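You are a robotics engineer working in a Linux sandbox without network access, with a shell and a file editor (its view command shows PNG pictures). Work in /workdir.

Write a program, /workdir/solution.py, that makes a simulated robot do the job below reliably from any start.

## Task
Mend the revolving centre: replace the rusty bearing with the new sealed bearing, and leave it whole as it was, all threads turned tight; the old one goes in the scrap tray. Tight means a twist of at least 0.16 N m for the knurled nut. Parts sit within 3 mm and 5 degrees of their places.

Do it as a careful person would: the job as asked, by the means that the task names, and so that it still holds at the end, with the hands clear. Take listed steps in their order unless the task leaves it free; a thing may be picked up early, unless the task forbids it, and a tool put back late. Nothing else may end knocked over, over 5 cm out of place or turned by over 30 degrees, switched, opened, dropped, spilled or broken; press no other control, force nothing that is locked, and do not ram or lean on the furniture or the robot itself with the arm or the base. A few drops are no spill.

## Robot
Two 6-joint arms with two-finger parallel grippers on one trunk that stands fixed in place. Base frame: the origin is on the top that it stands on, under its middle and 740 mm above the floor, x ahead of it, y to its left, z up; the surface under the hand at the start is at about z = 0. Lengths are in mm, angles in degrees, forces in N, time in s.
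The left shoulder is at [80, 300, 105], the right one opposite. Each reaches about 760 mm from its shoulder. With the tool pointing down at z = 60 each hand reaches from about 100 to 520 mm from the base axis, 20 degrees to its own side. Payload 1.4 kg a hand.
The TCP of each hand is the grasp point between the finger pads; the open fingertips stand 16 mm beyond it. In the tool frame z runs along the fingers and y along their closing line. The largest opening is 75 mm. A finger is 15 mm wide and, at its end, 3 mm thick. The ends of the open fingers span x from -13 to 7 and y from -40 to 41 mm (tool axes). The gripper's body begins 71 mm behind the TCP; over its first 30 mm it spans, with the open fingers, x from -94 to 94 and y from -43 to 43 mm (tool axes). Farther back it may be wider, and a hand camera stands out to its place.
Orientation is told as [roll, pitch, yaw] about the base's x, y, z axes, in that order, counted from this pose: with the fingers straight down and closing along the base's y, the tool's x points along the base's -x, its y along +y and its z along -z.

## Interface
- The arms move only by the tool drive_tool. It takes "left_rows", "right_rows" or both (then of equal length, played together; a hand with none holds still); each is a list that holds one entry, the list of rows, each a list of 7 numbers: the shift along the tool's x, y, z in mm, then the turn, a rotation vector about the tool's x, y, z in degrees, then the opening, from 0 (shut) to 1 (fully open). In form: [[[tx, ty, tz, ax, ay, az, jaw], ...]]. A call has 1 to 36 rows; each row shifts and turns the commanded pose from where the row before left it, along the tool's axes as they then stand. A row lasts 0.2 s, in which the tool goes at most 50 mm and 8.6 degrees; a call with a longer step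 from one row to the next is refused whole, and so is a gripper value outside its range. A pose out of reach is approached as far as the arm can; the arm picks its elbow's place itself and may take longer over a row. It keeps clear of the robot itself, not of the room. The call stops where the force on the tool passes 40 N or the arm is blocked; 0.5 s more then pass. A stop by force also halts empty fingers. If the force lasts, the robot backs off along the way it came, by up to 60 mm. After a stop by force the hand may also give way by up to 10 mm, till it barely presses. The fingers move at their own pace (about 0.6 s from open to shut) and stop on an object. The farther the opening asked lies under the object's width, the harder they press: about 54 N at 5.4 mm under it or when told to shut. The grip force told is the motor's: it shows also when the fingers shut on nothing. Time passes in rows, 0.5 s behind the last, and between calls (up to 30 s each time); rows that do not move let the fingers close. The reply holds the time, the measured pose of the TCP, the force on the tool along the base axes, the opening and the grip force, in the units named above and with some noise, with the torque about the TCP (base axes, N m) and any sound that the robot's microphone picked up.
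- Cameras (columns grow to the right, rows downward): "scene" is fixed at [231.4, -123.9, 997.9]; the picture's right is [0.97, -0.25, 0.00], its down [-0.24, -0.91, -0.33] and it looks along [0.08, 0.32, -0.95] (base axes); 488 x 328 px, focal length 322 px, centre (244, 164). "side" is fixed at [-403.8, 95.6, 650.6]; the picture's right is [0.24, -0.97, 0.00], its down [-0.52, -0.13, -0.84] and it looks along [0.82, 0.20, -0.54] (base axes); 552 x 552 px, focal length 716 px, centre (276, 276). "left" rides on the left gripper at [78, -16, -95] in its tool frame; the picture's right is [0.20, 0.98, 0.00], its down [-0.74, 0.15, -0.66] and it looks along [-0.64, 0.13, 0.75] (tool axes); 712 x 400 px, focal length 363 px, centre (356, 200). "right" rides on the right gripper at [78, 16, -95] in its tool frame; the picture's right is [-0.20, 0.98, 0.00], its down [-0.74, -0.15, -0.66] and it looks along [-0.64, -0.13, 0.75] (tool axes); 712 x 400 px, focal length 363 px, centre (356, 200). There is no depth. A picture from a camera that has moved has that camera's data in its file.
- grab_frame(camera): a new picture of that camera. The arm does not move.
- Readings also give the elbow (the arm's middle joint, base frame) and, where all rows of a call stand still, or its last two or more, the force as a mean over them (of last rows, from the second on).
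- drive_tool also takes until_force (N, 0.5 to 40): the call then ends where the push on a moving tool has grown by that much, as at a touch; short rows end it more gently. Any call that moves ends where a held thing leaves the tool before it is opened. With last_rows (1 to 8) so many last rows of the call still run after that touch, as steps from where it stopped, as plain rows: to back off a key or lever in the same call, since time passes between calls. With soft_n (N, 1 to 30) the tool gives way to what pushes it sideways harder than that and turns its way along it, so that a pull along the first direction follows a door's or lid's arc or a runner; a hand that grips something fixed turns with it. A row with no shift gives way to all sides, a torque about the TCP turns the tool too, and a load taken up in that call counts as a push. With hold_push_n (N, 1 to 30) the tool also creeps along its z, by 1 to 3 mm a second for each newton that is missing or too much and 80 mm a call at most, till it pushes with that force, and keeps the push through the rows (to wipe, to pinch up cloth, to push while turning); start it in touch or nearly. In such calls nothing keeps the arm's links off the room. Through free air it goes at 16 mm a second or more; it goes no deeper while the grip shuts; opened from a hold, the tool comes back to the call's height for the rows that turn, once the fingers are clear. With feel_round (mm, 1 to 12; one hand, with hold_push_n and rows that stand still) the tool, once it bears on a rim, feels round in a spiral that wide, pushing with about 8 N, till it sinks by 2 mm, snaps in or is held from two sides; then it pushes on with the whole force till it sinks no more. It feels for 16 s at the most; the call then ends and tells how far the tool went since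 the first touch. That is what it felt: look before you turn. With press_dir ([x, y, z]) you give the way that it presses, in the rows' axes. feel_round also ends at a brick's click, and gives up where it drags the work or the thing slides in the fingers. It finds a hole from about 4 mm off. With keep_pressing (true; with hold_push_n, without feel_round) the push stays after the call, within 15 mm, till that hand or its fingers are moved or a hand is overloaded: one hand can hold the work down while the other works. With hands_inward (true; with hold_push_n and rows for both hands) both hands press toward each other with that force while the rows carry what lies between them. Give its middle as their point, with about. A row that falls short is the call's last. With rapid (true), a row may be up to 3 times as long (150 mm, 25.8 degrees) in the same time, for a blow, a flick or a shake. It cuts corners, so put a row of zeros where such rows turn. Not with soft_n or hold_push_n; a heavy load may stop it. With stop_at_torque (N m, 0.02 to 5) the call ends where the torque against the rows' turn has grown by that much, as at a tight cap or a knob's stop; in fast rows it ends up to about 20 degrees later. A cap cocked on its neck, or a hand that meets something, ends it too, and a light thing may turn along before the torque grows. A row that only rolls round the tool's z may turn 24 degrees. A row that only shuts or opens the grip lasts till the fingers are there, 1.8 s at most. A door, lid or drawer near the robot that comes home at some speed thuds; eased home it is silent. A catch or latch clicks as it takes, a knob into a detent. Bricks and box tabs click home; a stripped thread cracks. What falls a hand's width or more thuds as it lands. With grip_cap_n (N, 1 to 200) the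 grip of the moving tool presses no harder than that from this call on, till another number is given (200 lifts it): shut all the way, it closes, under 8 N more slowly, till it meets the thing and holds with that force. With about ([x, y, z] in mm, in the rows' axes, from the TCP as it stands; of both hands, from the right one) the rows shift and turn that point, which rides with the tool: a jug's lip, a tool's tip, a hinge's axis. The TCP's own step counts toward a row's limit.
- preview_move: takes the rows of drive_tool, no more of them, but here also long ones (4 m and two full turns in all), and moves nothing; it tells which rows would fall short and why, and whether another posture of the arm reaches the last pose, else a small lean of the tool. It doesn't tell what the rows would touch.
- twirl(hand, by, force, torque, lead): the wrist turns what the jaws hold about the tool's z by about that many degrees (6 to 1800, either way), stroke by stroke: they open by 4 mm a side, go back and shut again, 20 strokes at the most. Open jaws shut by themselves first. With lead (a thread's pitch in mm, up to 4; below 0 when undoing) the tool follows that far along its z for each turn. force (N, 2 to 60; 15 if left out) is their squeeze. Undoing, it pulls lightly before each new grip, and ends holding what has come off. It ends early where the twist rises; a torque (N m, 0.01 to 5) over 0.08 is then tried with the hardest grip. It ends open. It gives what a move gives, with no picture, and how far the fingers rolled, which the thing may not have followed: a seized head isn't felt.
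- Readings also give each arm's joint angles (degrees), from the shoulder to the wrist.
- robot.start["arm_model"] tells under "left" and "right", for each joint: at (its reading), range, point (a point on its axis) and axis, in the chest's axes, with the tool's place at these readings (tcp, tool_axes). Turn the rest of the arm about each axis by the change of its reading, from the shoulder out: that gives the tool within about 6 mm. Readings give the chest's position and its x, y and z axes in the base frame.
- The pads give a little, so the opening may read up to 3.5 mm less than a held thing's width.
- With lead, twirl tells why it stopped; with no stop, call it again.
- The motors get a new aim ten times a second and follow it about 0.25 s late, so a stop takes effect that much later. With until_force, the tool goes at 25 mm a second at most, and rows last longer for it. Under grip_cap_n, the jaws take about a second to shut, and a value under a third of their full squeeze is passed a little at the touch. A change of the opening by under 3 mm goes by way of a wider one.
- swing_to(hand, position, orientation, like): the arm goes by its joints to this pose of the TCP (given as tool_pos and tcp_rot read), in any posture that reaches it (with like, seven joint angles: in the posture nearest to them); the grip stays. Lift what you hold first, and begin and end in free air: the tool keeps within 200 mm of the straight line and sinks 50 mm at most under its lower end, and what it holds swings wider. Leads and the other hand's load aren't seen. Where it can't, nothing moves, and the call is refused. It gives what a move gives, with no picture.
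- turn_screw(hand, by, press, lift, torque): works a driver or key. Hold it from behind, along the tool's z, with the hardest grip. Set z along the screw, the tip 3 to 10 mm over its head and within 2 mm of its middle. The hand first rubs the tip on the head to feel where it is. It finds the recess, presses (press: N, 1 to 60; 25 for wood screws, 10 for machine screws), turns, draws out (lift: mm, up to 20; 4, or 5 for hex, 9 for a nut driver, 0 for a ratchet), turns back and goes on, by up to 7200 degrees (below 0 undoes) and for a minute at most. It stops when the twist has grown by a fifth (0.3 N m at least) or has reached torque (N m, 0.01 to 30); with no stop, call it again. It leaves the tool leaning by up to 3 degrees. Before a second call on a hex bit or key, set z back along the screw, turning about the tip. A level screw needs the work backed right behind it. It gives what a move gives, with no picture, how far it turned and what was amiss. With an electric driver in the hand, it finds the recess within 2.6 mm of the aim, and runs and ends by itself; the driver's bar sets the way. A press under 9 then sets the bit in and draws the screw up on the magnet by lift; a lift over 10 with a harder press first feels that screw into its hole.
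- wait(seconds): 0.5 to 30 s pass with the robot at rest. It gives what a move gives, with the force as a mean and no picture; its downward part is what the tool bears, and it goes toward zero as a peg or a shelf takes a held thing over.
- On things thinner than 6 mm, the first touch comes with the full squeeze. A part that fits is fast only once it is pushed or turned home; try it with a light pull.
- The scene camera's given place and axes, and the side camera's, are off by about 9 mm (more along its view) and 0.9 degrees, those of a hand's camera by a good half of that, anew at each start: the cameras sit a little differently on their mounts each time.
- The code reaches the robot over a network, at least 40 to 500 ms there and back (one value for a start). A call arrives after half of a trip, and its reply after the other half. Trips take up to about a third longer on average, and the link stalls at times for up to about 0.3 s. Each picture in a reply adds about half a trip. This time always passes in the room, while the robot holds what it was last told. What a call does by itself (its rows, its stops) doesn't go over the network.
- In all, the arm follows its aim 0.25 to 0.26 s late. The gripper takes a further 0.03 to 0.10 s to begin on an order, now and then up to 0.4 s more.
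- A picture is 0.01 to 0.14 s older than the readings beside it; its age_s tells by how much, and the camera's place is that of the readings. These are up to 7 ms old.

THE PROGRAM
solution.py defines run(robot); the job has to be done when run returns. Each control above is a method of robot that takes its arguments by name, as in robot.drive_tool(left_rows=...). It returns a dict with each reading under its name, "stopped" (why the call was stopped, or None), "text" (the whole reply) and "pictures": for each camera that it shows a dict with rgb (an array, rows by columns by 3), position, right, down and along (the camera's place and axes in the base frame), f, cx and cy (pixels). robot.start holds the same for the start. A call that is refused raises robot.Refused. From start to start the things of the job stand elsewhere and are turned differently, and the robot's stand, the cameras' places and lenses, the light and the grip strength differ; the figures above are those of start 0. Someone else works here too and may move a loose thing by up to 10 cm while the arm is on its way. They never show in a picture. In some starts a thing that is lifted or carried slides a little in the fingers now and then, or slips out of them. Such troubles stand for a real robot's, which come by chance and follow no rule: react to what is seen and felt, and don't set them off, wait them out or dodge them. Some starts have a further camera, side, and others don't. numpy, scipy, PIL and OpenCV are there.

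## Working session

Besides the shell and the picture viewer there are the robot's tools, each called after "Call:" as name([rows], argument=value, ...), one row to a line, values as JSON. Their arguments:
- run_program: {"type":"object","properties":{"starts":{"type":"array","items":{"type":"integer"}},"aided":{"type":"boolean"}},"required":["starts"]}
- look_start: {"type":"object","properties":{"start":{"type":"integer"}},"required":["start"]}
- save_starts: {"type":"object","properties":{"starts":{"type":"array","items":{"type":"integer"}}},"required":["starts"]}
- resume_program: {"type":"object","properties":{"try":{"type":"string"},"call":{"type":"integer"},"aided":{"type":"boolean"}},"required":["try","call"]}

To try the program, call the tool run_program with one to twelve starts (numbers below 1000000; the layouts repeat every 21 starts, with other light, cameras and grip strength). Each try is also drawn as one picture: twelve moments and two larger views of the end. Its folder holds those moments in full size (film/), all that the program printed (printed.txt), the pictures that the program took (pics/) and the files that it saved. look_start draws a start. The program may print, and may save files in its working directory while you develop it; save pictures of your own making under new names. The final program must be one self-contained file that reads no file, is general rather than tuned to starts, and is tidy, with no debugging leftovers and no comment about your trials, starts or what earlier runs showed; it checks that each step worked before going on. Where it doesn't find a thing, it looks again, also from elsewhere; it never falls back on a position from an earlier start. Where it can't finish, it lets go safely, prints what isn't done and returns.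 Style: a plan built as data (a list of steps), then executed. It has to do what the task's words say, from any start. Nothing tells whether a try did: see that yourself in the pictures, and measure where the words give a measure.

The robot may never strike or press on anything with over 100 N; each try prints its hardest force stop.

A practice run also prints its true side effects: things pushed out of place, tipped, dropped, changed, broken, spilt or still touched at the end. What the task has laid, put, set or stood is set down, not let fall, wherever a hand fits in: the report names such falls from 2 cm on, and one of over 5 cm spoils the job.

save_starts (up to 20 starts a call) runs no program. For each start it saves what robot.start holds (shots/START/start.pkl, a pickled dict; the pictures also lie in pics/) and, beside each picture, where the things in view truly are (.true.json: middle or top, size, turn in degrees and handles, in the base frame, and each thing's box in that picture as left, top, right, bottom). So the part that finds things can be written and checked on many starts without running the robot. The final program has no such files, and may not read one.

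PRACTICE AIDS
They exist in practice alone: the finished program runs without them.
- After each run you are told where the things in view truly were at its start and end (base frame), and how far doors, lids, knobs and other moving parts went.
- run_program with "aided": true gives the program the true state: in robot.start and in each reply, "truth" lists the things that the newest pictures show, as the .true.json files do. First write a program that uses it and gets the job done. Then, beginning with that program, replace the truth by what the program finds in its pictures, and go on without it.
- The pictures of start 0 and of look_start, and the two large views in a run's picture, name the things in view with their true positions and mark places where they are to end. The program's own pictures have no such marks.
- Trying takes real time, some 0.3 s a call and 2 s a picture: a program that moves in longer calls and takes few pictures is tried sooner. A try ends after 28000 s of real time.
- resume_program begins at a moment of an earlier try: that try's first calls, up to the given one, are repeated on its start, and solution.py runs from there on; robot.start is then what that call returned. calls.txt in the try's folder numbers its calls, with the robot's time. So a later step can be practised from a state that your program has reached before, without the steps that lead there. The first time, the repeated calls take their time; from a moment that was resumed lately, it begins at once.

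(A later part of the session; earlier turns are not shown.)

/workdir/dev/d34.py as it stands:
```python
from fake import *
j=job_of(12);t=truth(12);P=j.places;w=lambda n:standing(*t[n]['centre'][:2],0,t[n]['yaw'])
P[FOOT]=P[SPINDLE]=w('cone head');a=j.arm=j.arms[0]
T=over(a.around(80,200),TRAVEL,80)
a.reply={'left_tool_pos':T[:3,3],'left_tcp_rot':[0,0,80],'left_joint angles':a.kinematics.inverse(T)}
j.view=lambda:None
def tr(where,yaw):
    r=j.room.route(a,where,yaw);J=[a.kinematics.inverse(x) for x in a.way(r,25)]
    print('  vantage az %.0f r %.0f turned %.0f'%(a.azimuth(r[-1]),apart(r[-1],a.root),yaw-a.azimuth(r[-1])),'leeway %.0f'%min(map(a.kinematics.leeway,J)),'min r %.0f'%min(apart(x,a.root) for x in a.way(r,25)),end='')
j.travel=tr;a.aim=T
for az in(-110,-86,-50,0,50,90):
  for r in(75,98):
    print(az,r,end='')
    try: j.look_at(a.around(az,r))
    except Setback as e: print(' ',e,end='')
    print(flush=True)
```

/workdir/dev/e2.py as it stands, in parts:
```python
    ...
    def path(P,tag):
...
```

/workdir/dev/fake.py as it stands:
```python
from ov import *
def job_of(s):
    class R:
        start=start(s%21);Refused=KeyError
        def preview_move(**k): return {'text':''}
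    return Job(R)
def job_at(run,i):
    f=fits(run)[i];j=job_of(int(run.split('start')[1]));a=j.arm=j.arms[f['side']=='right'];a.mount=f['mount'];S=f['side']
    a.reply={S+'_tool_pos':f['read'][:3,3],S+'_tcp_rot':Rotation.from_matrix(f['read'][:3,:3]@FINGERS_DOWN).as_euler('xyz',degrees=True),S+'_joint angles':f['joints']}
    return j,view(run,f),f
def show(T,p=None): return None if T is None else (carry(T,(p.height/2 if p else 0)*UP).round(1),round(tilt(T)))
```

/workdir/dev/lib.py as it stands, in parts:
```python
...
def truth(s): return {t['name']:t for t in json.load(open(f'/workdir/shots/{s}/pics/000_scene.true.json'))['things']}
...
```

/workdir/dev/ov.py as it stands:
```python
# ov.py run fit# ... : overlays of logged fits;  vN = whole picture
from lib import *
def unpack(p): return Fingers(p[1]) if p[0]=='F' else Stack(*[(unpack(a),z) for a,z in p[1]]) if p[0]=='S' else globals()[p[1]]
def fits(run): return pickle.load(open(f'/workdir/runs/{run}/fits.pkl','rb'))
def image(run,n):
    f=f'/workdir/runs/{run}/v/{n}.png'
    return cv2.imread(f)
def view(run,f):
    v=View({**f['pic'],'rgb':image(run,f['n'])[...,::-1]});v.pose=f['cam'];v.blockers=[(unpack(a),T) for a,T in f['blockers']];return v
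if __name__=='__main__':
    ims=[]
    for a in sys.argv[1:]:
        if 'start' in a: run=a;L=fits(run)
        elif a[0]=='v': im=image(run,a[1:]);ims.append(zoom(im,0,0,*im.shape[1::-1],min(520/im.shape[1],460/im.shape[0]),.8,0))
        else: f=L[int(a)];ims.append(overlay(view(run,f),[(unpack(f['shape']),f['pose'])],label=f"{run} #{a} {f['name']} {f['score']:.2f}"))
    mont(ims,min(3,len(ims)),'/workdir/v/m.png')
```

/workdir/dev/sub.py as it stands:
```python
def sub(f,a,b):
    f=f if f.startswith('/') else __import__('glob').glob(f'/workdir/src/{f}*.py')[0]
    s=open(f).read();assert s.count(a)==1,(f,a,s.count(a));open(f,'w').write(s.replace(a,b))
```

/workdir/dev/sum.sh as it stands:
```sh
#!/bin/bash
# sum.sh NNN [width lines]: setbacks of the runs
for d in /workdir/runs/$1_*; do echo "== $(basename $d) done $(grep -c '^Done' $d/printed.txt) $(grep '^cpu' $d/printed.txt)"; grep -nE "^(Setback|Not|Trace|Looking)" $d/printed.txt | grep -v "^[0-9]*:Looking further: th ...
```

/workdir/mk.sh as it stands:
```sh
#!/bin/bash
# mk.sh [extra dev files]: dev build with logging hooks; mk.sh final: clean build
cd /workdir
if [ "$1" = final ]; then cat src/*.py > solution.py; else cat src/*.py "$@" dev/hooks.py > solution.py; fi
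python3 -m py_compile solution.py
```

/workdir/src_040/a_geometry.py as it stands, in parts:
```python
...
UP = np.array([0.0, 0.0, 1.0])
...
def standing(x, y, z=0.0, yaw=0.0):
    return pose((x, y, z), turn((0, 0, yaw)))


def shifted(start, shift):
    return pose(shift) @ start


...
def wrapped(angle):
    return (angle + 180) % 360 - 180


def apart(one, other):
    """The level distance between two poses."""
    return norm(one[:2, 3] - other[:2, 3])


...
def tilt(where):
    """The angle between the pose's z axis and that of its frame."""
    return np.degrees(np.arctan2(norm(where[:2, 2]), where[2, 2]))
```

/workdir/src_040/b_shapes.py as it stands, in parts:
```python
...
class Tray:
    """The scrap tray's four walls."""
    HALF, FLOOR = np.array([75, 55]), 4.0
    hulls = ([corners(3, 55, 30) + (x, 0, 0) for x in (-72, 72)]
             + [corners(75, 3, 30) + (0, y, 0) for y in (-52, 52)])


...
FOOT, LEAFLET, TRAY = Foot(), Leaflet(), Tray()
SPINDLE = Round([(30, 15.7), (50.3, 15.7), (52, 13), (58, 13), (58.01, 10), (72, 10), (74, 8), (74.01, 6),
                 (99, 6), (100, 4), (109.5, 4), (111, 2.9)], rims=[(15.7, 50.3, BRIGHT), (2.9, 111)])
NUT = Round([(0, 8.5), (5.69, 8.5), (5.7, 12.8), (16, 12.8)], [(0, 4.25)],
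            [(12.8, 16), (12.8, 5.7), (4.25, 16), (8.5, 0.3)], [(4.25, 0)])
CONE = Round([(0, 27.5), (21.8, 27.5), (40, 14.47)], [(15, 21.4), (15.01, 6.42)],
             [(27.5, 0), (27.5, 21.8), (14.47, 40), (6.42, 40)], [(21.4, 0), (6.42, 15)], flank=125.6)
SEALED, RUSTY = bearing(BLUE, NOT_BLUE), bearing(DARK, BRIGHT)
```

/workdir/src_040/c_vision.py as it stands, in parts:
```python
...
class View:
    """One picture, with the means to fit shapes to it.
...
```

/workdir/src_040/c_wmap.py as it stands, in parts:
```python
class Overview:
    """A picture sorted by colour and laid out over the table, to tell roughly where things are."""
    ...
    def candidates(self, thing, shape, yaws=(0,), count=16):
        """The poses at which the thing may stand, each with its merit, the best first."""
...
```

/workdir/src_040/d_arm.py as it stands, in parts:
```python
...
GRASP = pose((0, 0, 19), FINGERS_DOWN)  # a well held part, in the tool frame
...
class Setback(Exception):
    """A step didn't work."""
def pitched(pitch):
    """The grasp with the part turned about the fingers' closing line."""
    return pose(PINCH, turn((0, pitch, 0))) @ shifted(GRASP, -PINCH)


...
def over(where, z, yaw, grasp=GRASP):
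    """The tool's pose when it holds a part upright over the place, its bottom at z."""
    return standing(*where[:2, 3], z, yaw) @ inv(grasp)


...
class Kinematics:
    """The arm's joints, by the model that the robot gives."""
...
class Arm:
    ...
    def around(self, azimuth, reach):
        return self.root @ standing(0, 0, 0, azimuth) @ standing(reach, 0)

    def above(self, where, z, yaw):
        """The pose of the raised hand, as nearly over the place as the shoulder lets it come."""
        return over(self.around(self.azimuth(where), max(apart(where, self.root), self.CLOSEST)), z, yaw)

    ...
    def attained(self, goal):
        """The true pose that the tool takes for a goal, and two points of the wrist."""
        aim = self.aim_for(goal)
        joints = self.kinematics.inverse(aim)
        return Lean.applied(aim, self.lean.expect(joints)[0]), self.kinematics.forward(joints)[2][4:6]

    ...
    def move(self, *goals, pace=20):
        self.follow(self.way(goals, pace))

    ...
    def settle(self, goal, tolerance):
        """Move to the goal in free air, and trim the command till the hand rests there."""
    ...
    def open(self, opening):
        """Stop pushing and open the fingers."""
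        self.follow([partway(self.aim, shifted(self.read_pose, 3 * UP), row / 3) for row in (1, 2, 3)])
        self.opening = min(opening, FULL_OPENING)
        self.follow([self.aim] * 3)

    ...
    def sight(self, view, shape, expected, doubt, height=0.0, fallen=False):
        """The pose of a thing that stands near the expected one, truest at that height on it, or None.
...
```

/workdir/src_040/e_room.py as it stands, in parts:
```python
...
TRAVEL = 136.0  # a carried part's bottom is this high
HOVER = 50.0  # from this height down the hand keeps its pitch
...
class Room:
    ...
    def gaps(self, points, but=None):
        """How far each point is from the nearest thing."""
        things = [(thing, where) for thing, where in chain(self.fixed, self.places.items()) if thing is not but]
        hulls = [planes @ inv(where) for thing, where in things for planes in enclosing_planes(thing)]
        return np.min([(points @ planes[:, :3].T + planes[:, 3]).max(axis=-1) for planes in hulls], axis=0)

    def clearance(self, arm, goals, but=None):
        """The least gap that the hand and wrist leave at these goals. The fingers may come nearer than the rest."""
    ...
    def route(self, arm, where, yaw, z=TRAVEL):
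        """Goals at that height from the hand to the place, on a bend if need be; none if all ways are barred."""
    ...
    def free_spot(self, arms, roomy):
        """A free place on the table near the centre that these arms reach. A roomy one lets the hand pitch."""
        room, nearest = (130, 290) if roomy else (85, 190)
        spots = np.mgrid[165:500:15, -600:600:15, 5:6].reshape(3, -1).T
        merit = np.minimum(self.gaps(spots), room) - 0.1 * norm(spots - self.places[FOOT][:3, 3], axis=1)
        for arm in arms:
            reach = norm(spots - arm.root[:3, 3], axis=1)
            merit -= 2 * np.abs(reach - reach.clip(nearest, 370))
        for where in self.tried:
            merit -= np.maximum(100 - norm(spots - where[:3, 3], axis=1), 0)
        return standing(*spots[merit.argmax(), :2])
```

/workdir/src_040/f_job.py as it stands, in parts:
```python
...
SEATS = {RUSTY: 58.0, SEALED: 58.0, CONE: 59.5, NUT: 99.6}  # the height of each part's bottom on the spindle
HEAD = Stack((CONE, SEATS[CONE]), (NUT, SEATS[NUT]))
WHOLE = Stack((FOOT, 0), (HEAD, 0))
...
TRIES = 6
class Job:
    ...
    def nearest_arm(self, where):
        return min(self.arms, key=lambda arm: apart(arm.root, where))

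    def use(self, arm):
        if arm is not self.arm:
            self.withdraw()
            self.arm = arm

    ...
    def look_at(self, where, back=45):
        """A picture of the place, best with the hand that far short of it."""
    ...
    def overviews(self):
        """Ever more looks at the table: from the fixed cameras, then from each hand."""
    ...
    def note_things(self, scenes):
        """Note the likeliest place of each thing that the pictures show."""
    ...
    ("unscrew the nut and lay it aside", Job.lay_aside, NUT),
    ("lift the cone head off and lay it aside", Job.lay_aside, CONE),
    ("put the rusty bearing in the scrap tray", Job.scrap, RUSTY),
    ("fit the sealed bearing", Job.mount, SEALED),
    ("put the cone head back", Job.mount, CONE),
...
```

```bash
cd /workdir/dev; cat > /tmp/ed.py <<'E'
import sys;sys.path.insert(0,'/workdir/dev')
from sub import sub
sub('d_','''    CLOSEST = 118.0  # the raised hand keeps this far from the shoulder
''','')
sub('d_','''        """The pose of the raised hand, as nearly over the place as the shoulder lets it come."""
        return over(self.around(self.azimuth(where), max(apart(where, self.root), self.CLOSEST)), z, yaw)
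''','''        """The pose of the raised hand that comes as near to the place and the yaw as the joints allow."""
        azimuth = self.azimuth(where)
        turned = np.clip(wrapped(yaw - azimuth), -110, 110)
        reach = np.clip(apart(where, self.root), np.interp(abs(turned), (25, 110), (120, 150)), 550)
        return over(self.around(azimuth, reach), z, azimuth + turned)
''')
sub('d_','''                trim = trim @ aim @ inv(self.aim)
''','''                if (goal @ GRASP)[2, 3] < 10:  # the fingertips may rest on the table
                    self.aim[2, 3] = min(self.aim[2, 3], aim[2, 3])
                trim = trim @ aim @ inv(self.aim)
''')
sub('d_','''        """Move to the goal in free air, and trim''','''        """Move to the goal, and trim''')
sub('e_','''        start = arm.tool @ GRASP
''','''        if apart(where, arm.root) > Kinematics.REACH + 15:
            return []
        start = arm.tool @ GRASP
''')
sub('e_','''ends.min().clip(arm.CLOSEST, 150))
            goals = [over(point, z, turned) for''','''min(*ends, 150))
            goals = [arm.above(point, z, turned) for''')
sub('f_','''        for _ in range(TRIES):
            if self.height > TRAVEL - 10:
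                return
            hover = [shifted(self.arm.tool, (HOVER - self.height) * UP)] if self.height < HOVER else []
            self.arm.move(*hover, self.arm.above(here, z, yaw), pace=12)
            z += min(TRAVEL - self.height, 12)
        raise Setback("the hand doesn't come up")
''','''        for _ in range(3):
            if self.height < TRAVEL - 10:
                goals = [shifted(self.arm.tool, (HOVER - self.height) * UP), self.arm.above(here, z, yaw)]
                hover = self.height < HOVER and np.isfinite(self.room.clearance(self.arm, goals))
                self.arm.move(*goals if hover else goals[1:], pace=12)
                z += min(TRAVEL - self.height, 12)
        if self.height < TRAVEL - 10:
            self.arm.settle(self.arm.above(here, TRAVEL, yaw), 5)
''')
sub('f_','''        for overview in chain(scenes, self.overviews()):
            for merit, lead in overview.candidates(FOOT, WHOLE, range(-90, 90, 15), 24)[:2]:
                likely = merit > 0.3 and self.room.gaps(lead[:3, 3] + 5 * UP, SEALED) > 0
                if not likely or (centre := self.find_centre(lead)) is None:
                    continue
                if overview in scenes:
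                    self.scene_shift = (centre - lead)[:3, 3]
                for thing, where in self.places.items():
                    self.places[thing] = shifted(where, self.scene_shift)
                for part in (FOOT, SPINDLE, RUSTY, CONE, NUT):
                    self.places[part] = shifted(centre, SEATS.get(part, 0) * UP)
                return
        raise Setback("the centre isn't found")
''','''        for overviews in chain([scenes], zip(self.overviews())):
            for lead in self.centre_leads(overviews):
                try:
                    centre = self.find_centre(lead)
                except Setback as setback:
                    print(f"Looking further: {setback}.")
                    continue
                if overviews is scenes:
                    self.scene_shift = (centre - lead)[:3, 3]
                for thing, where in self.places.items():
                    self.places[thing] = shifted(where, self.scene_shift)
                for part in (FOOT, SPINDLE, RUSTY, CONE, NUT):
                    self.places[part] = shifted(centre, SEATS.get(part, 0) * UP)
                return
        raise Setback("the centre isn't found")
''')
sub('f_','''    def find_centre(self, lead):
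        """The centre's pose near the lead, or None: first its round head, then how its foot is turned, then both."""
        self.use(self.nearest_arm(lead))
        view = self.look_at(lead)
        if (where := self.arm.sight(view, HEAD, lead, 20)) is None:
            return None
''','''    def centre_leads(self, overviews):
        """The places at which the pictures may show the centre, the likeliest first."""
        found = chain(*(overview.candidates(FOOT, WHOLE, range(-90, 90, 15), 24)[:3] for overview in overviews))
        return [lead for merit, lead in sorted(found, key=lambda candidate: -candidate[0])
                if merit > 0.3 and self.room.gaps(lead[:3, 3] + 5 * UP, SEALED) > 0]

    def find_centre(self, lead):
        """The centre's pose near the lead: first its round head, then how its foot is turned, then both."""
        self.use(self.nearest_arm(lead))
        view = self.look_at(lead)
        if (where := self.arm.sight(view, HEAD, lead, 20)) is None:
            raise Setback("no cone head shows there")
''')
sub('f_','''        if fit.score < 0.4:
            return None
        where = where @ standing(0, 0, 0, 180 * fit.guess[3])
        return self.arm.sight(self.look_at(where, 20), WHOLE, where, 5)
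''','''        where = where @ standing(0, 0, 0, 180 * fit.guess[3])
        if fit.score < 0.4 or (where := self.arm.sight(self.look_at(where, 20), WHOLE, where, 5)) is None:
            raise Setback("no foot shows there")
        return where
''')
E
python3 /tmp/ed.py; cat > d42.py <<'E'
from fake import *
j=job_of(0)
for a in j.arms:
  for z in (136,156,160):
    for r in (50,600):
        out=[]
        for t in (-130,-100,-90,-70,-50,-25,0,25,50,70,90,100,130):
            try: T=a.attained(a.above(a.around(10,r),z,10+t))[0];out.append('%3.0f'%(180-tilt(T)))
            except Setback: out.append('  -')
        print(a.side,z,r,*out)
# free spots
import inspect
src=open('/workdir/src/e_room.py').read()
for s in range(21):
    line=f'{s:2d}'
    for near in (190,225):
        g=dict(globals());exec(src.replace('(85, 190)',f'(85, {near})'),g)
        j=job_of(s);R=j.room=g['Room'](j.arms);t=truth(s);P=j.places=R.places;w=lambda n:standing(*t[n]['centre'][:2],0,t[n]['yaw'])
        P[FOOT]=P[SPINDLE]=w('cone head')
        for k,n in((TRAY,'scrap tray'),(LEAFLET,'leaflet'),(SEALED,'sealed bearing')):
            if n in t: P[k]=w(n)
        a=j.worker
        for p in(NUT,CONE):
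            sp=R.free_spot({a},False);line+='  %s (%4.0f,%4.0f) r%3.0f gap%3.0f'%(a.side[0],*sp[:2,3],apart(sp,a.root),R.gaps(sp[:3,3]+5*UP));P[p]=sp
        line+=' |'
    print(line)
E
python3 d42.py
```

```text
left 136 50   9   8   7   6   6   6   5   6   6   6   7   8   9
left 136 600  20  20  22  26  28  30  32  30  28  26  22  20  20
left 156 50  18  16  16  16  14  16  16  16  14  16  16  16  18
left 156 600  22  24  24  28  30  34  34  34  30  28  24  24  22
left 160 50  18  18  18  16  16  18  16  18  16  16  18  18  18
left 160 600  22  24  26  28  32  34  34  34  32  28  26  24  22
right 136 50   9   8   8   6   6   6   5   6   6   6   8   8   9
right 136 600  20  20  22  26  28  30  32  30  28  26  22  20  20
right 156 50  18  16  16  16  16  16  16  16  16  16  16  16  18
right 156 600  22  24  24  28  30  34  34  34  30  28  24  24  22
right 160 50  18  18  18  16  16  18  16  18  16  16  18  18  18
right 160 600  22  24  26  28  32  34  34  34  32  28  26  24  22
 0  l ( 180,  30) r295 gap 89  l ( 165, 135) r195 gap 75 |  l ( 180,  30) r295 gap 89  l ( 270, 390) r229 gap 91 |
 1  l ( 315, 330) r257 gap 90  l ( 225, 135) r233 gap 87 |  l ( 315, 330) r257 gap 90  l ( 225, 135) r233 gap 87 |
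 2  l ( 390, 285) r330 gap 85  l ( 180, 135) r204 gap 88 |  l ( 390, 285) r330 gap 85  l ( 195, 120) r225 gap 89 |
 3  l ( 360, 150) r335 gap 85  l ( 165, -45) r361 gap 85 |  l ( 360, 150) r335 gap 85  l ( 165, -45) r361 gap 85 |
 4  l ( 330, 120) r324 gap 86  l ( 330, 390) r285 gap 93 |  l ( 330, 120) r324 gap 86  l ( 330, 390) r285 gap 93 |
 5  l ( 165,  30) r290 gap 90  l ( 255, -15) r370 gap 86 |  l ( 165,  30) r290 gap 90  l ( 255, -15) r370 gap 86 |
 6  l ( 360, 195) r318 gap 88  l ( 195, 165) r191 gap 93 |  l ( 360, 195) r318 gap 88  l ( 195, 120) r225 gap 84 |
 7  l ( 270, 285) r211 gap 90  l ( 300,  60) r340 gap 90 |  l ( 285, 300) r225 gap 90  l ( 300,  60) r340 gap 90 |
 8  l ( 360, 150) r335 gap 85  l ( 180, 135) r204 gap 88 |  l ( 360, 150) r335 gap 85  l ( 360, 360) r306 gap 91 |
 9  l ( 210, 150) r212 gap 88  l ( 270, 435) r250 gap 82 |  l ( 240, 150) r234 gap 88  l ( 270, 435) r250 gap 82 |
10  l ( 255, 150) r246 gap 88  l ( 360, 120) r350 gap 87 |  l ( 255, 150) r246 gap 88  l ( 360, 120) r350 gap 87 |
11  l ( 390, 195) r346 gap 85  l ( 360, 360) r306 gap 92 |  l ( 390, 195) r346 gap 85  l ( 360, 360) r306 gap 92 |
12  l ( 240, 150) r234 gap 88  l ( 345, 120) r337 gap 87 |  l ( 240, 150) r234 gap 88  l ( 345, 120) r337 gap 87 |
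13  l ( 300, 270) r242 gap 86  l ( 195,  15) r315 gap 85 |  l ( 300, 270) r242 gap 86  l ( 195,  15) r315 gap 85 |
14  l ( 180, 135) r204 gap 88  l ( 330, 120) r324 gap 86 |  l ( 330, 120) r324 gap 86  l ( 195, 120) r225 gap 89 |
15  l ( 270, 270) r212 gap 86  l ( 300, 375) r251 gap 86 |  l ( 285, 315) r225 gap 85  l ( 300, 420) r268 gap 93 |
16  l ( 360, 300) r300 gap 85  l ( 165, -15) r332 gap 91 |  l ( 360, 300) r300 gap 85  l ( 165, -15) r332 gap 91 |
17  l ( 195, 165) r191 gap 93  l ( 195, 435) r191 gap 93 |  l ( 240, 150) r234 gap 88  l ( 330,  90) r342 gap 89 |
18  l ( 360, 150) r335 gap 85  l ( 210, 105) r246 gap 89 |  l ( 360, 150) r335 gap 85  l ( 210, 105) r246 gap 89 |
19  l ( 345, 420) r309 gap 88  l ( 195, 165) r191 gap 93 |  l ( 345, 420) r309 gap 88  l ( 195, 120) r225 gap 89 |
20  l ( 165, 105) r221 gap 85  l ( 270,  30) r342 gap 87 |  l ( 180,  90) r242 gap 85  l ( 270,  30) r342 gap 87 |
```

```bash
cd /workdir/dev; python3 -c "
from sub import sub
sub('e_','(85, 190)','(85, 225)')"; cat > d43.py <<'E'
from fake import *
j=job_of(0);P=j.places
P[FOOT]=P[SPINDLE]=standing(293,131,0,-135);P.update({CONE:standing(238,361),NUT:standing(190,18),TRAY:standing(401,316,0,-133),LEAFLET:standing(518,10,0,-147)})
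a=j.arm=j.arms[1]
a.reply={'right_tool_pos':[154,276,160],'right_tcp_rot':[32,-6,0],'right_joint angles':[76.0, 48, 0.0, 37, 61.8, 88.4, 75.5]};a.aim=a.read_pose
j.held=SEALED;j.grasp=pitched(0);j.view=lambda:print('looked')
def tr(where,yaw):
    r=j.room.route(a,where,yaw);print([(g[:3,3].round()) for g in r])
j.travel=tr
spot=j.room.free_spot({a,j.worker},False);print(spot[:3,3]);j.look_at(spot)
j=job_of(169)
sc=[Overview(View(pic(f'/workdir/runs/040_start169/pics/{n}_scene.png'))) for n in ('000','009')]
j.note_things(sc);print([l[:2,3] for l in j.centre_leads(sc)])
E
python3 d43.py; python3 d34.py; cd ..; ./mk.sh; awk 'length>120' src/*.py
```

```text
[255.  15.   0.]
[array([149., 243., 155.]), array([169., 234., 155.]), array([180., 189., 155.]), array([189., 150., 155.]), array([197., 116., 155.]), array([205.,  86., 155.]), array([211.,  60., 155.]), array([217.,  36., 155.]), array([222.,  14., 155.]), array([227.,  -5., 155.]), array([231., -23., 155.])]
looked
[array([375.81, 197.49]), array([846.68, 753.61]), array([843.87, 756.4 ]), array([375.95, 198.45])]
-110 75  vantage az -139 r 130 turned 54 leeway 3 min r 115
-110 98  vantage az -128 r 126 turned 43 leeway 3 min r 116
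-86 75  vantage az -115 r 130 turned 54 leeway 3 min r 116
-86 98  vantage az -104 r 126 turned 43 leeway 3 min r 116
-50 75  vantage az -79 r 130 turned 54 leeway 3 min r 116
-50 98  vantage az -68 r 126 turned 43 leeway 3 min r 117
0 75  vantage az -29 r 130 turned 54 leeway 3 min r 117
0 98  vantage az -18 r 126 turned 43 leeway 3 min r 117
50 75  vantage az 21 r 130 turned 54 leeway 3 min r 118
50 98  vantage az 32 r 126 turned 43 leeway 3 min r 118
90 75  vantage az 61 r 130 turned 54 leeway 3 min r 118
90 98  vantage az 72 r 126 turned 43 leeway 3 min r 118
```

Call:
run_program(starts=[168,169,174,175,176,177,178,179,180,181,182,183], aided=true)

```text
start 168: the program ran to its end; ended at 1016 s after 464 calls; force stops 0; side effects: none; picture: runs/043_start168/film.png
truly, at the start (base frame, mm): sealed bearing middle [240.0, 224.0, 8.0], turned 142.0 degrees; cone head middle [293.0, 131.0, 79.0], turned -135.0 degrees; knurled nut middle [293.0, 131.0, 108.0], turned -135.0 degrees; scrap top [401.0, 318.0, 4.0], turned -132.0 degrees; scrap tray middle [401.0, 318.0, 15.0], turned -132.0 degrees; leaflet middle [518.0, 10.0, 133.0], turned -147.0 degrees
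truly, at the end (base frame, mm): sealed bearing middle [293.0, 131.0, 66.0], turned 3.0 degrees; cone head middle [293.0, 131.0, 79.0], turned -163.0 degrees; knurled nut middle [293.0, 131.0, 108.0], turned 19.0 degrees; rusty bearing middle [410.0, 314.0, 12.0], turned -96.0 degrees; scrap top [402.0, 315.0, 4.0], turned -133.0 degrees; scrap tray middle [402.0, 315.0, 15.0], turned -133.0 degrees

start 169: the program ran to its end; ended at 1223 s after 509 calls; force stops 0; side effects: none; picture: runs/043_start169/film.png
truly, at the start (base frame, mm): sealed bearing middle [229.0, 244.0, 8.0], turned 72.0 degrees; cone head middle [364.0, 202.0, 79.0], turned -135.0 degrees; knurled nut middle [364.0, 202.0, 108.0], turned -135.0 degrees; scrap top [460.0, 441.0, 4.0], turned -143.0 degrees; scrap tray middle [460.0, 441.0, 15.0], turned -143.0 degrees; leaflet middle [609.0, 56.0, 133.0], turned -148.0 degrees
truly, at the end (base frame, mm): sealed bearing middle [364.0, 202.0, 66.0], turned 8.0 degrees; cone head middle [364.0, 202.0, 79.0], turned 167.0 degrees; knurled nut middle [364.0, 202.0, 108.0], turned 58.0 degrees; rusty bearing middle [460.0, 443.0, 12.0], turned -97.0 degrees; scrap top [460.0, 441.0, 4.0], turned -143.0 degrees; scrap tray middle [460.0, 441.0, 15.0], turned -143.0 degrees

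start 174: the program ran to its end; ended at 1056 s after 481 calls; force stops 0; side effects: none; picture: runs/043_start174/film.png
truly, at the start (base frame, mm): sealed bearing middle [286.0, 70.0, 8.0], turned -163.0 degrees; cone head middle [265.0, 300.0, 79.0], turned -90.0 degrees; knurled nut middle [265.0, 300.0, 108.0], turned -90.0 degrees; scrap top [276.0, 518.0, 4.0], turned -91.0 degrees; leaflet middle [560.0, 281.0, 133.0], turned -76.0 degrees; scrap tray middle [276.0, 518.0, 15.0], turned -91.0 degrees
truly, at the end (base frame, mm): sealed bearing middle [265.0, 300.0, 66.0], turned -116.0 degrees; cone head middle [265.0, 300.0, 79.0], turned -90.0 degrees; knurled nut middle [265.0, 300.0, 108.0], turned 71.0 degrees; rusty bearing middle [278.0, 524.0, 12.0], turned -44.0 degrees; scrap top [276.0, 518.0, 4.0], turned -91.0 degrees; scrap tray middle [276.0, 518.0, 15.0], turned -91.0 degrees

start 175: the program ran to its end; ended at 1178 s after 519 calls; force stops 0; side effects: none; picture: runs/043_start175/film.png
truly, at the start (base frame, mm): sealed bearing middle [244.0, 167.0, 8.0], turned 41.0 degrees; cone head middle [364.0, 202.0, 79.0], turned -135.0 degrees; knurled nut middle [364.0, 202.0, 108.0], turned -135.0 degrees; scrap top [506.0, 325.0, 4.0], turned -122.0 degrees; scrap tray middle [506.0, 325.0, 15.0], turned -122.0 degrees; leaflet middle [622.0, 69.0, 133.0], turned -145.0 degrees
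truly, at the end (base frame, mm): sealed bearing middle [364.0, 201.0, 66.0], turned 90.0 degrees; cone head middle [364.0, 201.0, 79.0], turned -126.0 degrees; knurled nut middle [364.0, 202.0, 108.0], turned 11.0 degrees; rusty bearing middle [513.0, 323.0, 12.0], turned -114.0 degrees; scrap top [506.0, 325.0, 4.0], turned -122.0 degrees

start 176: the program ran to its end; ended at 1190 s after 513 calls; force stops 0; side effects: none; picture: runs/043_start176/film.png
truly, at the start (base frame, mm): sealed bearing middle [87.0, 52.0, 8.0], turned -157.0 degrees; cone head middle [265.0, 250.0, 79.0], turned -90.0 degrees; knurled nut middle [265.0, 250.0, 108.0], turned -90.0 degrees; scrap top [151.0, 469.0, 4.0], turned -78.0 degrees; leaflet middle [553.0, 243.0, 133.0], turned -87.0 degrees; scrap tray middle [151.0, 469.0, 15.0], turned -78.0 degrees
truly, at the end (base frame, mm): sealed bearing middle [87.0, 52.0, 8.0], turned -157.0 degrees; cone head middle [345.0, 136.0, 20.0], turned -107.0 degrees; knurled nut middle [362.0, 357.0, 8.0], turned -15.0 degrees; rusty bearing middle [116.0, 280.0, 21.0], turned 137.0 degrees; scrap tray middle [151.0, 469.0, 15.0], turned -78.0 degrees

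start 177: the program ran to its end; ended at 1107 s after 472 calls; force stops 0; side effects: none; picture: runs/043_start177/film.png
truly, at the start (base frame, mm): sealed bearing middle [124.0, 56.0, 8.0], turned 125.0 degrees; cone head middle [215.0, 300.0, 79.0], turned -90.0 degrees; knurled nut middle [215.0, 300.0, 108.0], turned -90.0 degrees; scrap top [201.0, 588.0, 4.0], turned -80.0 degrees; leaflet middle [449.0, 311.0, 133.0], turned -92.0 degrees; scrap tray middle [201.0, 588.0, 15.0], turned -80.0 degrees
truly, at the end (base frame, mm): sealed bearing middle [215.0, 300.0, 66.0], turned -161.0 degrees; cone head middle [215.0, 300.0, 79.0], turned -91.0 degrees; knurled nut middle [215.0, 300.0, 108.0], turned 62.0 degrees; rusty bearing middle [205.0, 590.0, 12.0], turned -28.0 degrees; scrap top [201.0, 588.0, 4.0], turned -80.0 degrees; scrap tray middle [201.0, 588.0, 15.0], turned -80.0 degrees; leaflet middle [449.0, 311.0, 133.0], turned -92.0 degrees

start 178: the program ran to its end; ended at 1062 s after 509 calls; force stops 0; side effects: none; picture: runs/043_start178/film.png
truly, at the start (base frame, mm): sealed bearing middle [333.0, 234.0, 8.0], turned 91.0 degrees; cone head middle [265.0, 300.0, 79.0], turned -90.0 degrees; knurled nut middle [265.0, 300.0, 108.0], turned -90.0 degrees; scrap top [293.0, 503.0, 4.0], turned -124.0 degrees; leaflet middle [533.0, 311.0, 133.0], turned -87.0 degrees; scrap tray middle [293.0, 503.0, 15.0], turned -124.0 degrees
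truly, at the end (base frame, mm): sealed bearing middle [265.0, 300.0, 66.0], turned 95.0 degrees; cone head middle [265.0, 300.0, 79.0], turned -93.0 degrees; knurled nut middle [265.0, 300.0, 108.0], turned 54.0 degrees; rusty bearing middle [297.0, 504.0, 12.0], turned -49.0 degrees; scrap top [293.0, 503.0, 4.0], turned -124.0 degrees; scrap tray middle [293.0, 503.0, 15.0], turned -124.0 degrees

start 179: the program ran to its end; ended at 1369 s after 684 calls; force stops 0; side effects: none; picture: runs/043_start179/film.png
truly, at the start (base frame, mm): sealed bearing middle [170.0, 200.0, 8.0], turned 52.0 degrees; cone head middle [265.0, 250.0, 79.0], turned -90.0 degrees; knurled nut middle [265.0, 250.0, 108.0], turned -90.0 degrees; scrap top [152.0, 483.0, 4.0], turned -94.0 degrees; leaflet middle [566.0, 256.0, 133.0], turned -84.0 degrees; scrap tray middle [152.0, 483.0, 15.0], turned -94.0 degrees
truly, at the end (base frame, mm): sealed bearing middle [159.0, 253.0, 8.0], turned 42.0 degrees; cone head middle [376.0, 345.0, 20.0], turned -68.0 degrees; knurled nut middle [386.0, 244.0, 8.0], turned -88.0 degrees; rusty bearing middle [151.0, 484.0, 12.0], turned -12.0 degrees; scrap top [148.0, 485.0, 4.0], turned -94.0 degrees; scrap tray middle [148.0, 485.0, 15.0], turned -94.0 degrees; leaflet middle [566.0, 256.0, 133.0], turned -84.0 degrees

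start 180: the program ran to its end; ended at 1342 s after 713 calls; force stops 0; side effects: none; picture: runs/043_start180/film.png
truly, at the start (base frame, mm): sealed bearing middle [149.0, 217.0, 8.0], turned 159.0 degrees; cone head middle [215.0, 300.0, 79.0], turned -90.0 degrees; knurled nut middle [215.0, 300.0, 108.0], turned -90.0 degrees; scrap top [267.0, 547.0, 4.0], turned -60.0 degrees; leaflet middle [485.0, 408.0, 133.0], turned -94.0 degrees; scrap tray middle [267.0, 547.0, 15.0], turned -60.0 degrees
truly, at the end (base frame, mm): cone head middle [215.0, 300.0, 79.0], turned -176.0 degrees; knurled nut middle [215.0, 300.0, 108.0], turned 62.0 degrees; rusty bearing middle [271.0, 554.0, 12.0], turned -42.0 degrees; scrap top [265.0, 548.0, 4.0], turned -60.0 degrees; scrap tray middle [265.0, 548.0, 15.0], turned -60.0 degrees; leaflet middle [485.0, 408.0, 133.0], turned -94.0 degrees

start 181: the program ran to its end; ended at 1193 s after 518 calls; force stops 0; side effects: none; picture: runs/043_start181/film.png
truly, at the start (base frame, mm): sealed bearing middle [196.0, 122.0, 8.0], turned -56.0 degrees; cone head middle [293.0, 131.0, 79.0], turned -135.0 degrees; knurled nut middle [293.0, 131.0, 108.0], turned -135.0 degrees; scrap top [534.0, 289.0, 4.0], turned -140.0 degrees; scrap tray middle [534.0, 289.0, 15.0], turned -140.0 degrees; leaflet middle [547.0, -21.0, 133.0], turned -147.0 degrees
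truly, at the end (base frame, mm): sealed bearing middle [293.0, 131.0, 66.0], turned 41.0 degrees; cone head middle [293.0, 131.0, 79.0], turned -135.0 degrees; knurled nut middle [293.0, 131.0, 108.0], turned 1.0 degrees; rusty bearing middle [539.0, 291.0, 12.0], turned -149.0 degrees; scrap top [534.0, 289.0, 4.0], turned -140.0 degrees

start 182: the program ran to its end; ended at 1122 s after 509 calls; force stops 0; side effects: none; picture: runs/043_start182/film.png
truly, at the start (base frame, mm): sealed bearing middle [335.0, 0.0, 8.0], turned -134.0 degrees; cone head middle [265.0, 250.0, 79.0], turned -90.0 degrees; knurled nut middle [265.0, 250.0, 108.0], turned -90.0 degrees; scrap top [288.0, 488.0, 4.0], turned -72.0 degrees; leaflet middle [518.0, 157.0, 133.0], turned -80.0 degrees; scrap tray middle [288.0, 488.0, 15.0], turned -72.0 degrees
truly, at the end (base frame, mm): sealed bearing middle [265.0, 250.0, 66.0], turned -101.0 degrees; cone head middle [265.0, 250.0, 79.0], turned -91.0 degrees; knurled nut middle [265.0, 250.0, 108.0], turned 65.0 degrees; rusty bearing middle [293.0, 491.0, 12.0], turned -38.0 degrees; scrap top [288.0, 488.0, 4.0], turned -72.0 degrees; scrap tray middle [288.0, 488.0, 15.0], turned -72.0 degrees

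start 183: the program ran to its end; ended at 1084 s after 499 calls; force stops 0; side effects: none; picture: runs/043_start183/film.png
truly, at the start (base frame, mm): sealed bearing middle [188.0, 92.0, 8.0], turned 134.0 degrees; cone head middle [293.0, 131.0, 79.0], turned -135.0 degrees; knurled nut middle [293.0, 131.0, 108.0], turned -135.0 degrees; scrap top [436.0, 339.0, 4.0], turned -105.0 degrees; scrap tray middle [436.0, 339.0, 15.0], turned -105.0 degrees; leaflet middle [424.0, -85.0, 133.0], turned -156.0 degrees
truly, at the end (base frame, mm): sealed bearing middle [294.0, 131.0, 66.0], turned 176.0 degrees; cone head middle [294.0, 131.0, 79.0], turned -138.0 degrees; knurled nut middle [293.0, 131.0, 108.0], turned 22.0 degrees; rusty bearing middle [440.0, 341.0, 12.0], turned -90.0 degrees; scrap top [435.0, 339.0, 4.0], turned -105.0 degrees; scrap tray middle [435.0, 339.0, 15.0], turned -105.0 degrees
```

```bash
cd /workdir; dev/sum.sh 043 200 14; for s in 176 179; do echo == $s; grep -n -v "^  c\|fit#\|sight\|^$" runs/043_start$s/printed.txt | tail -50 | cut -c1-200; done
```

```text
== 043_start168 done 10 cpu 123 views 77
== 043_start169 done 10 cpu 136 views 79
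== 043_start174 done 10 cpu 126 views 82
1 412: put the nut on i: the part isn't where it was.
== 043_start175 done 10 cpu 141 views 81
1 454: put the nut on i: the part catches on the spindle.
== 043_start176 done 3 cpu 722 views 40
1 252: put the rusty be: the held thing left the tool; the commanded pose is now the measured one.
1 286: put the rusty be: there is no room for the hand.
1 298:Traceback (most recent call last):
== 043_start177 done 10 cpu 117 views 77
== 043_start178 done 10 cpu 119 views 78
== 043_start179 done 4 cpu 702 views 43
1 293: fit the sealed b: the part isn't where it was.
1 317:Traceback (most recent call last):
== 043_start180 done 10 cpu 255 views 87
== 043_start181 done 10 cpu 163 views 90
2 415: put the nut on i: the part isn't where it was.
== 043_start182 done 10 cpu 141 views 83
1 363: put the cone hea: the held thing left the tool; the commanded pose is now the measured one.
== 043_start183 done 10 cpu 122 views 78
== 176
281:    best_stance   None
285:    best_stance   None
286:Setback in 'put the rusty bearing in the scrap tray': there is no room for the hand.
287:    best_stance   None
289:    best_stance   None
291:    best_stance   None
295:    best_stance   None
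297:    best_stance   None
298:Traceback (most recent call last):
299:  File "solution.py", line 1628, in run
300:    try: _run(_Robot(robot))
301:         ~~~~^^^^^^^^^^^^^^^
302:  File "solution.py", line 1556, in run
303:    if not attempt(job, *step):
304:           ~~~~~~~^^^^^^^^^^^^
305:  File "solution.py", line 1545, in attempt
306:    action(job, *arguments)
307:    ~~~~~~^^^^^^^^^^^^^^^^^
308:  File "solution.py", line 1485, in scrap
309:    self.take(part)
310:    ~~~~~~~~~^^^^^^
311:  File "solution.py", line 1309, in take
312:    self.pick_up(part)
313:    ~~~~~~~~~~~~^^^^^^
314:  File "solution.py", line 1286, in pick_up
315:    self.locate(part)
316:    ~~~~~~~~~~~^^^^^^
317:  File "solution.py", line 1239, in locate
318:    self.use(arm)
319:    ~~~~~~~~^^^^^
320:  File "solution.py", line 1044, in use
321:    self.withdraw()
322:    ~~~~~~~~~~~~~^^
323:  File "solution.py", line 1069, in withdraw
324:    self.travel(self.arm.around(azimuth, 160), azimuth)
325:    ~~~~~~~~~~~^^^^^^^^^^^^^^^^^^^^^^^^^^^^^^^^^^^^^^^^
326:  File "solution.py", line 1065, in travel
327:    self.arm.move(*route, route[-1], pace=25)  # a row at rest lets the arm catch up
328:    ~~~~~~~~~~~~~^^^^^^^^^^^^^^^^^^^^^^^^^^^^
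329:  File "solution.py", line 805, in move
330:    self.follow(self.way(goals, pace))
331:    ~~~~~~~~~~~^^^^^^^^^^^^^^^^^^^^^^^
332:  File "solution.py", line 796, in follow
333:    self.reply = self.robot.drive_tool(**self.rows(chunk), **options)
334:                 ~~~~~~~~~~~~~~~~~~~~~^^^^^^^^^^^^^^^^^^^^^^^^^^^^^^^
335:  File "solution.py", line 1614, in call
336:    if _time.process_time()>globals().get('GUARD',700): raise RuntimeError('cpu guard')
337:                                                        ^^^^^^^^^^^^^^^^^^^^^^^^^^^^^^^
338:RuntimeError: cpu guard
340:cpu 722 views 40
== 179
279:    tray v37  (0.86 [141. 495.   0.]@84)
280:Done: put the rusty bearing in the scrap tray.
281:    best_stance   (-112.13 0)
285:    best_stance   (-113.53 0)
288:      TRUE sealed bearing [159.0, 253.0, 8.0] 0 42.0
293:Setback in 'fit the sealed bearing': the part isn't where it was.
300:Looking further: the part isn't where it was.
302:    candidates v41 SEALED ((0.65 [160.3 250.9   0. ]@-58) (0.26 [369.1 332.    0. ]@-29) (0.21 [  0.3 588.6   0. ]@14))
303:    best_stance   None
305:    best_stance   (19.68 13)
311:    best_stance   None
313:    best_stance   (0.05 0)
317:Traceback (most recent call last):
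318:  File "solution.py", line 1628, in run
319:    try: _run(_Robot(robot))
320:         ~~~~^^^^^^^^^^^^^^^
321:  File "solution.py", line 1556, in run
322:    if not attempt(job, *step):
323:           ~~~~~~~^^^^^^^^^^^^
324:  File "solution.py", line 1545, in attempt
325:    action(job, *arguments)
326:    ~~~~~~^^^^^^^^^^^^^^^^^
327:  File "solution.py", line 1498, in mount
328:    self.take(part)
329:    ~~~~~~~~~^^^^^^
330:  File "solution.py", line 1309, in take
331:    self.pick_up(part)
332:    ~~~~~~~~~~~~^^^^^^
333:  File "solution.py", line 1288, in pick_up
334:    if not (stance := self.stance(part)):
335:                      ~~~~~~~~~~~^^^^^^
336:  File "solution.py", line 1225, in stance
337:    return self.room.best_stance(self.arm, self.stand_in(part), part, cost)
338:           ~~~~~~~~~~~~~~~~~~~~~^^^^^^^^^^^^^^^^^^^^^^^^^^^^^^^^^^^^^^^^^^^
339:  File "solution.py", line 1606, in _f
340:    r=g(s,*a,**k);print('   ',name,f'v{s.view.n}' if cls is Overview else '',_name(a[0]) if a and name=='candidates' else '',_show(r));return r
341:  File "solution.py", line 963, in best_stance
342:    if route and total < best and arm.reaches(route, descent, margin):
343:                                  ~~~~~~~~~~~^^^^^^^^^^^^^^^^^^^^^^^^
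344:  File "solution.py", line 781, in reaches
345:    return self.free(aims)
346:           ~~~~~~~~~^^^^^^
347:  File "solution.py", line 772, in free
348:    return "would meet" not in self.robot.preview_move(**self.rows(aims))["text"]
349:                               ~~~~~~~~~~~~~~~~~~~~~~~^^^^^^^^^^^^^^^^^^^
350:  File "solution.py", line 1614, in call
351:    if _time.process_time()>globals().get('GUARD',700): raise RuntimeError('cpu guard')
352:                                                        ^^^^^^^^^^^^^^^^^^^^^^^^^^^^^^^
353:RuntimeError: cpu guard
355:cpu 702 views 43
```

```bash
cd /workdir; sed -n 240,297p runs/043_start176/printed.txt | cut -c1-190; sed -n 281,316p runs/043_start179/printed.txt | cut -c1-190; cd dev; python3 ov.py 043_start176 v38 v39 v40 043_start179 v41 v42 v43
```

```text
  c152 t454 l settle<close_on 18 [264.1 250.8 110.3] [  0.   -0.1 -13.9] F [-2.8  1.3 -1.5] Tz 0.03 w 74.8 0.0 
    fit#51 v32 sight FOOT+SPINDLE 0.87 g [-0.3  0.7  0.2 -0.3  0.2 -0. ] 
    sight [265.7 250.4   0. ]@87 grasp at [264.1 250.8  93. ] lean [-0.   0.2  1.7]
    fit#52 v32 sight_on_spindle RUSTY 0.76 g [ 0.4  0.  -0.   0.   0. ] 
  c154 t460 l settle<close_on 18 [264.9 250.9  74.9] [  0.   -0.2 -13.8] F [-0.3  0.1  0.2] Tz -0.02 w 74.8 0.1 
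    fit#53 v33 sight FOOT+SPINDLE 0.77 g [-0.2  0.7  0.4 -0.  -0.3 -0. ] 
    sight [265.7 249.7   0. ]@87 grasp at [264.9 250.9  57.6] lean [-0.   0.3  1.7]
    fit#54 v33 sight_on_spindle RUSTY 0.68 g [0.7 0.  0.  0.  0. ] 
  c156 t466 l settle<close_on 16 [267.  249.9  74.6] [  0.1  -0.4 -14. ] F [-0.8 -0.4 -1. ] Tz 0.0 w 74.8 0.0 
  c157 t470 l shut<close_on 4 [267.1 250.   74.7] [  0.1  -0.4 -13.9] F [-1.   0.1  0.6] Tz 0.02 w 41.3 14.2 
  c158 t477 l ease<pick_up 33 [268.3 249.9 150. ] [  0.   -0.2 -13.9] F [-0.1  0.5 -2. ] Tz 0.01 w 41.3 14.7 
  c159 t480 l travel<look_at 18 [182.8 347.  152.6] [ 0.7 -2.4 20.3] F [-1.2 -0.6 -2.4] Tz 0.0 w 20.8 0.1 {'stopped': 'stopped in row 11 (left hand): the held thing left the tool; the comman
Setback in 'put the rusty bearing in the scrap tray': stopped in row 11 (left hand): the held thing left the tool; the commanded pose is now the measured one.
  c160 t482 l open<recover 3 [184.6 347.3 154.6] [ 0.7 -2.8 20. ] F [-1.   1.  -2.9] Tz 0.03 w 0.0 0.0 
  c161 t484 l open<recover 3 [184.6 346.9 155.4] [ 0.7 -2.8 20. ] F [-1.8  0.4 -2.2] Tz -0.04 w 40.3 0.1 
      TRUE rusty bearing [116.0, 280.0, 21.0] 90 137.0
    best_stance   (-49.07 0)
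  c175 t494 l travel<look_at 6 [175.8 343.8 158.2] [ 0.7 -6.3 20.1] F [ 1.2 -0.2  1.6] Tz -0.01 w 74.8 0.1 
    fit#55 v34 sight RUSTY 0.28 g [-0.4  0.1 -0.3  0.6  3.6 -0.3 -0.3] 
    sight None grasp at [177.5 344.5 140.7] lean [-0.6  0.6  1.5]
Looking further: the part isn't where it was.
  c177 t500 l travel<look_at 9 [242.2 254.4 154.5] [  0.1  -0.2 -14.4] F [-2.8  1.3 -2.5] Tz -0.05 w 74.8 0.1 
    fit#56 v35 sight FOOT+SPINDLE 0.77 g [-0.2  0.5  0.3  0.  -0.4 -0. ] 
    sight [265.8 249.    0. ]@87 grasp at [242.2 254.4 137.4] lean [-0.   0.3  1.9]
    fit#57 v35 sight_on_spindle RUSTY 0.30 g [-0.9 -0.1  0.2 -1.7 -0.1] 
Looking further: the part isn't where it was.
  c179 t508 l travel<withdraw 20 [ 90.5 454.7 154.2] [-0.2 -1.  79.2] F [ 1.6 -1.6 -1.5] Tz 0.0 w 74.8 0.0 
    candidates v36 RUSTY ((0.19 [111.4 515.1   0. ]@12) (0.14 [120.1 448.9   0. ]@19))
    candidates v37 RUSTY ((0.31 [129.1 274.4   0. ]@0) (0.16 [215.5 420.7   0. ]@4) (0.12 [183.  402.7   0. ]@12))
    best_stance   None
  c220 t577 l travel<withdraw 5 [ 90.5 456.1 154.7] [-0.4 -1.2 79.5] F [-0.4 -1.1  0.3] Tz 0.01 w 74.8 0.1 
    best_stance   None
  c248 t687 r travel<withdraw 5 [  87.7 -458.   155.7] [ -0.1  -0.2 -80. ] F [0.3 0.1 0.1] Tz 0.01 w 75.0 0.1 
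    best_stance   None
  c287 t754 l travel<look_at 17 [147.1 199.8 157.8] [-5.2 -4.5  3.8] F [ 1.9 -0.3  1.6] Tz -0.08 w 74.8 0.1 
    fit#58 v38 sight RUSTY 0.64 g [ 0.3  0.2  1.3 -0.5  0.6  0.3 -0.4] 
    sight [127.1 288.8  21.1]@-47/90 grasp at [148.5 198.4 142.1] lean [0.5 0.6 3.2]
    best_stance   None
  c324 t821 l travel<withdraw 20 [ 90.  452.6 151.3] [ 0.  -0.5 80. ] F [ 0.6 -2.9 -2.6] Tz 0.02 w 74.8 0.0 
    best_stance   None
  c325 t853 r travel<withdraw 5 [  87.6 -458.1  155.8] [ -0.1  -0.2 -80.1] F [-0.6  0.8  0.2] Tz 0.01 w 75.0 0.1 
    best_stance   None
  c361 t918 l travel<look_at 17 [157.8 206.7 156. ] [-4.9 -3.8 14.6] F [1.2 0.7 2.4] Tz -0.05 w 74.8 0.0 
    fit#59 v39 sight RUSTY 0.67 g [ 0.1  0.1  0.3 -0.1  0.  -0.5 -0.9] 
    sight [114.1 278.1  21. ]@134/90 grasp at [159.2 205.6 140.4] lean [0.4 0.6 3.3]
    best_stance   None
Setback in 'put the rusty bearing in the scrap tray': there is no room for the hand.
    best_stance   None
  c435 t1038 l travel<withdraw 20 [ 91.  452.9 150.3] [ 0.1 -0.4 79.8] F [ 0.5 -3.  -3.1] Tz 0.05 w 74.8 0.1 
    best_stance   None
  c436 t1069 r travel<withdraw 5 [  87.6 -458.1  155.8] [ -0.1  -0.2 -80.1] F [ 0.3  0.2 -1.1] Tz 0.03 w 75.0 0.0 
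    best_stance   None
  c473 t1128 l travel<look_at 17 [111.5 170.6 154.3] [-5.5 -2.7  1.7] F [ 0.7 -0.6  1.1] Tz -0.01 w 74.8 0.1 
    fit#60 v40 sight RUSTY 0.69 g [ 0.1 -0.   0.   0.2 -0.2  0.4  0.9] 
    sight [128.2 287.   21. ]@-44/90 grasp at [112.3 169.1 139.1] lean [0.9 0.5 3.7]
    best_stance   None
  c513 t1190 l travel<withdraw 22 [ 88.8 453.3 152.7] [ 0.2 -0.4 80. ] F [ 0.4 -2.7 -2.1] Tz 0.1 w 74.8 0.0 
    best_stance   None
    best_stance   (-112.13 0)
  c196 t537 l travel<look_at 18 [151.7 215.4 155.4] [  0.   -5.8 -41.6] F [ 2.1 -0.1  2.3] Tz 0.02 w 75.2 0.0 
    fit#58 v38 sight SEALED 0.95 g [ 0.  -0.3  0.4 -0.  -0.3  0. ] 
    sight [171.5 194.2   0. ]@-6 grasp at [152.7 214.4 138.1] lean [0.9 1.3 1.7]
    best_stance   (-113.53 0)
  c215 t552 l travel<pick_up 11 [172.9 193.5 150.9] [   1.4   -1.1 -112.2] F [ 1.   1.  -0.9] Tz 0.03 w 75.2 0.2 
  c216 t557 l settle<close_on 21 [171.5 194.4  73.4] [   1.5   -0.7 -113.4] F [ 1.7 -0.2  0.3] Tz 0.03 w 75.2 0.1 
      TRUE sealed bearing [159.0, 253.0, 8.0] 0 42.0
    fit#59 v39 sight SEALED 0.07 g [-0.2  0.   0.2  0.1  2.9  0. ] 
    sight None grasp at [171.5 194.5  55.2] lean [1.4 1.  0.8]
    fit#60 v39 sight SEALED 0.08 g [-0.1 -0.   0.1 -0.9  1.7  0.1 -0.5] 
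    sight None grasp at [171.5 194.5  55.2] lean [1.4 1.  0.8]
Setback in 'fit the sealed bearing': the part isn't where it was.
  c218 t563 l rise<look_at 7 [173.7 192.8 150.2] [   2.2   -1.2 -113.5] F [-0.8  2.3 -2.3] Tz -0.03 w 75.2 0.0 
  c219 t568 l travel<look_at 17 [241.6 253.8 152.4] [  0.9  -0.5 -15.7] F [-3.   0.2 -1.1] Tz -0.04 w 75.2 0.0 
    fit#61 v40 sight FOOT+SPINDLE 0.82 g [ 0.   0.2 -0.   0.2  0.3  0. ] 
    sight [266.4 248.6   0. ]@-91 grasp at [241.4 254.  135.3] lean [-0.1  1.2  1.9]
    fit#62 v40 sight_on_spindle SEALED 0.14 g [0.1 0.3 0.2 0.  0. ] 
    fit#63 v40 sight_on_spindle SEALED 0.25 g [ 0.1  0.5 -0.4  0.6  0.1] 
Looking further: the part isn't where it was.
  c221 t576 l travel<withdraw 20 [ 88.  453.7 151.7] [ 1.3 -1.8 78.7] F [ 1.2 -1.5 -1.1] Tz -0.01 w 75.2 0.0 
    candidates v41 SEALED ((0.65 [160.3 250.9   0. ]@-58) (0.26 [369.1 332.    0. ]@-29) (0.21 [  0.3 588.6   0. ]@14))
    best_stance   None
  c350 t702 l travel<withdraw 5 [ 88.5 456.6 153.1] [ 1.  -2.2 79.4] F [-0.3 -1.3  0. ] Tz -0.01 w 75.2 0.1 
    best_stance   (19.68 13)
  c400 t858 r travel<look_at 35 [138.8 206.9 160.2] [ 11.6 -22.5  52.1] F [-0.5 -4.1 -1.7] Tz 0.04 w 75.1 0.0 
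    fit#64 v42 calibrate Fingers 0.86 g [-0.8 -1.7 -0.3 -0.3  0.1 -0.7] 
    fit#65 v42 sight SEALED 0.87 g [-0.7 -0.2  0.3 -0.1  0.6  0. ] 
    sight [158.1 259.3   0. ]@0 grasp at [140.3 214.1 139.1] lean [-2.4 -0.4 -3.6]
  c402 t868 r travel<withdraw 34 [  87.1 -452.9  153.1] [  0.3  -1.5 -80.6] F [ 0.3  0.9 -0.6] Tz -0.05 w 75.1 0.0 
    best_stance   None
  c527 t978 l travel<withdraw 5 [ 89.5 457.3 153.3] [ 0.8 -2.2 79.5] F [ 0.   0.6 -1.1] Tz -0.03 w 75.2 0.1 
    best_stance   (0.05 0)
  c612 t1184 r travel<look_at 35 [137.  214.7 166.1] [ 14.6 -25.7  51.2] F [1.2 2.4 2.1] Tz 0.03 w 75.1 0.0 
    fit#66 v43 sight SEALED 0.84 g [-0.5  0.3 -0.6 -0.1 -0.1 -0. ] 
    sight [157.3 258.6   0. ]@-0 grasp at [138.3 223.1 144.4] lean [-2.6 -0.3 -4.7]
```

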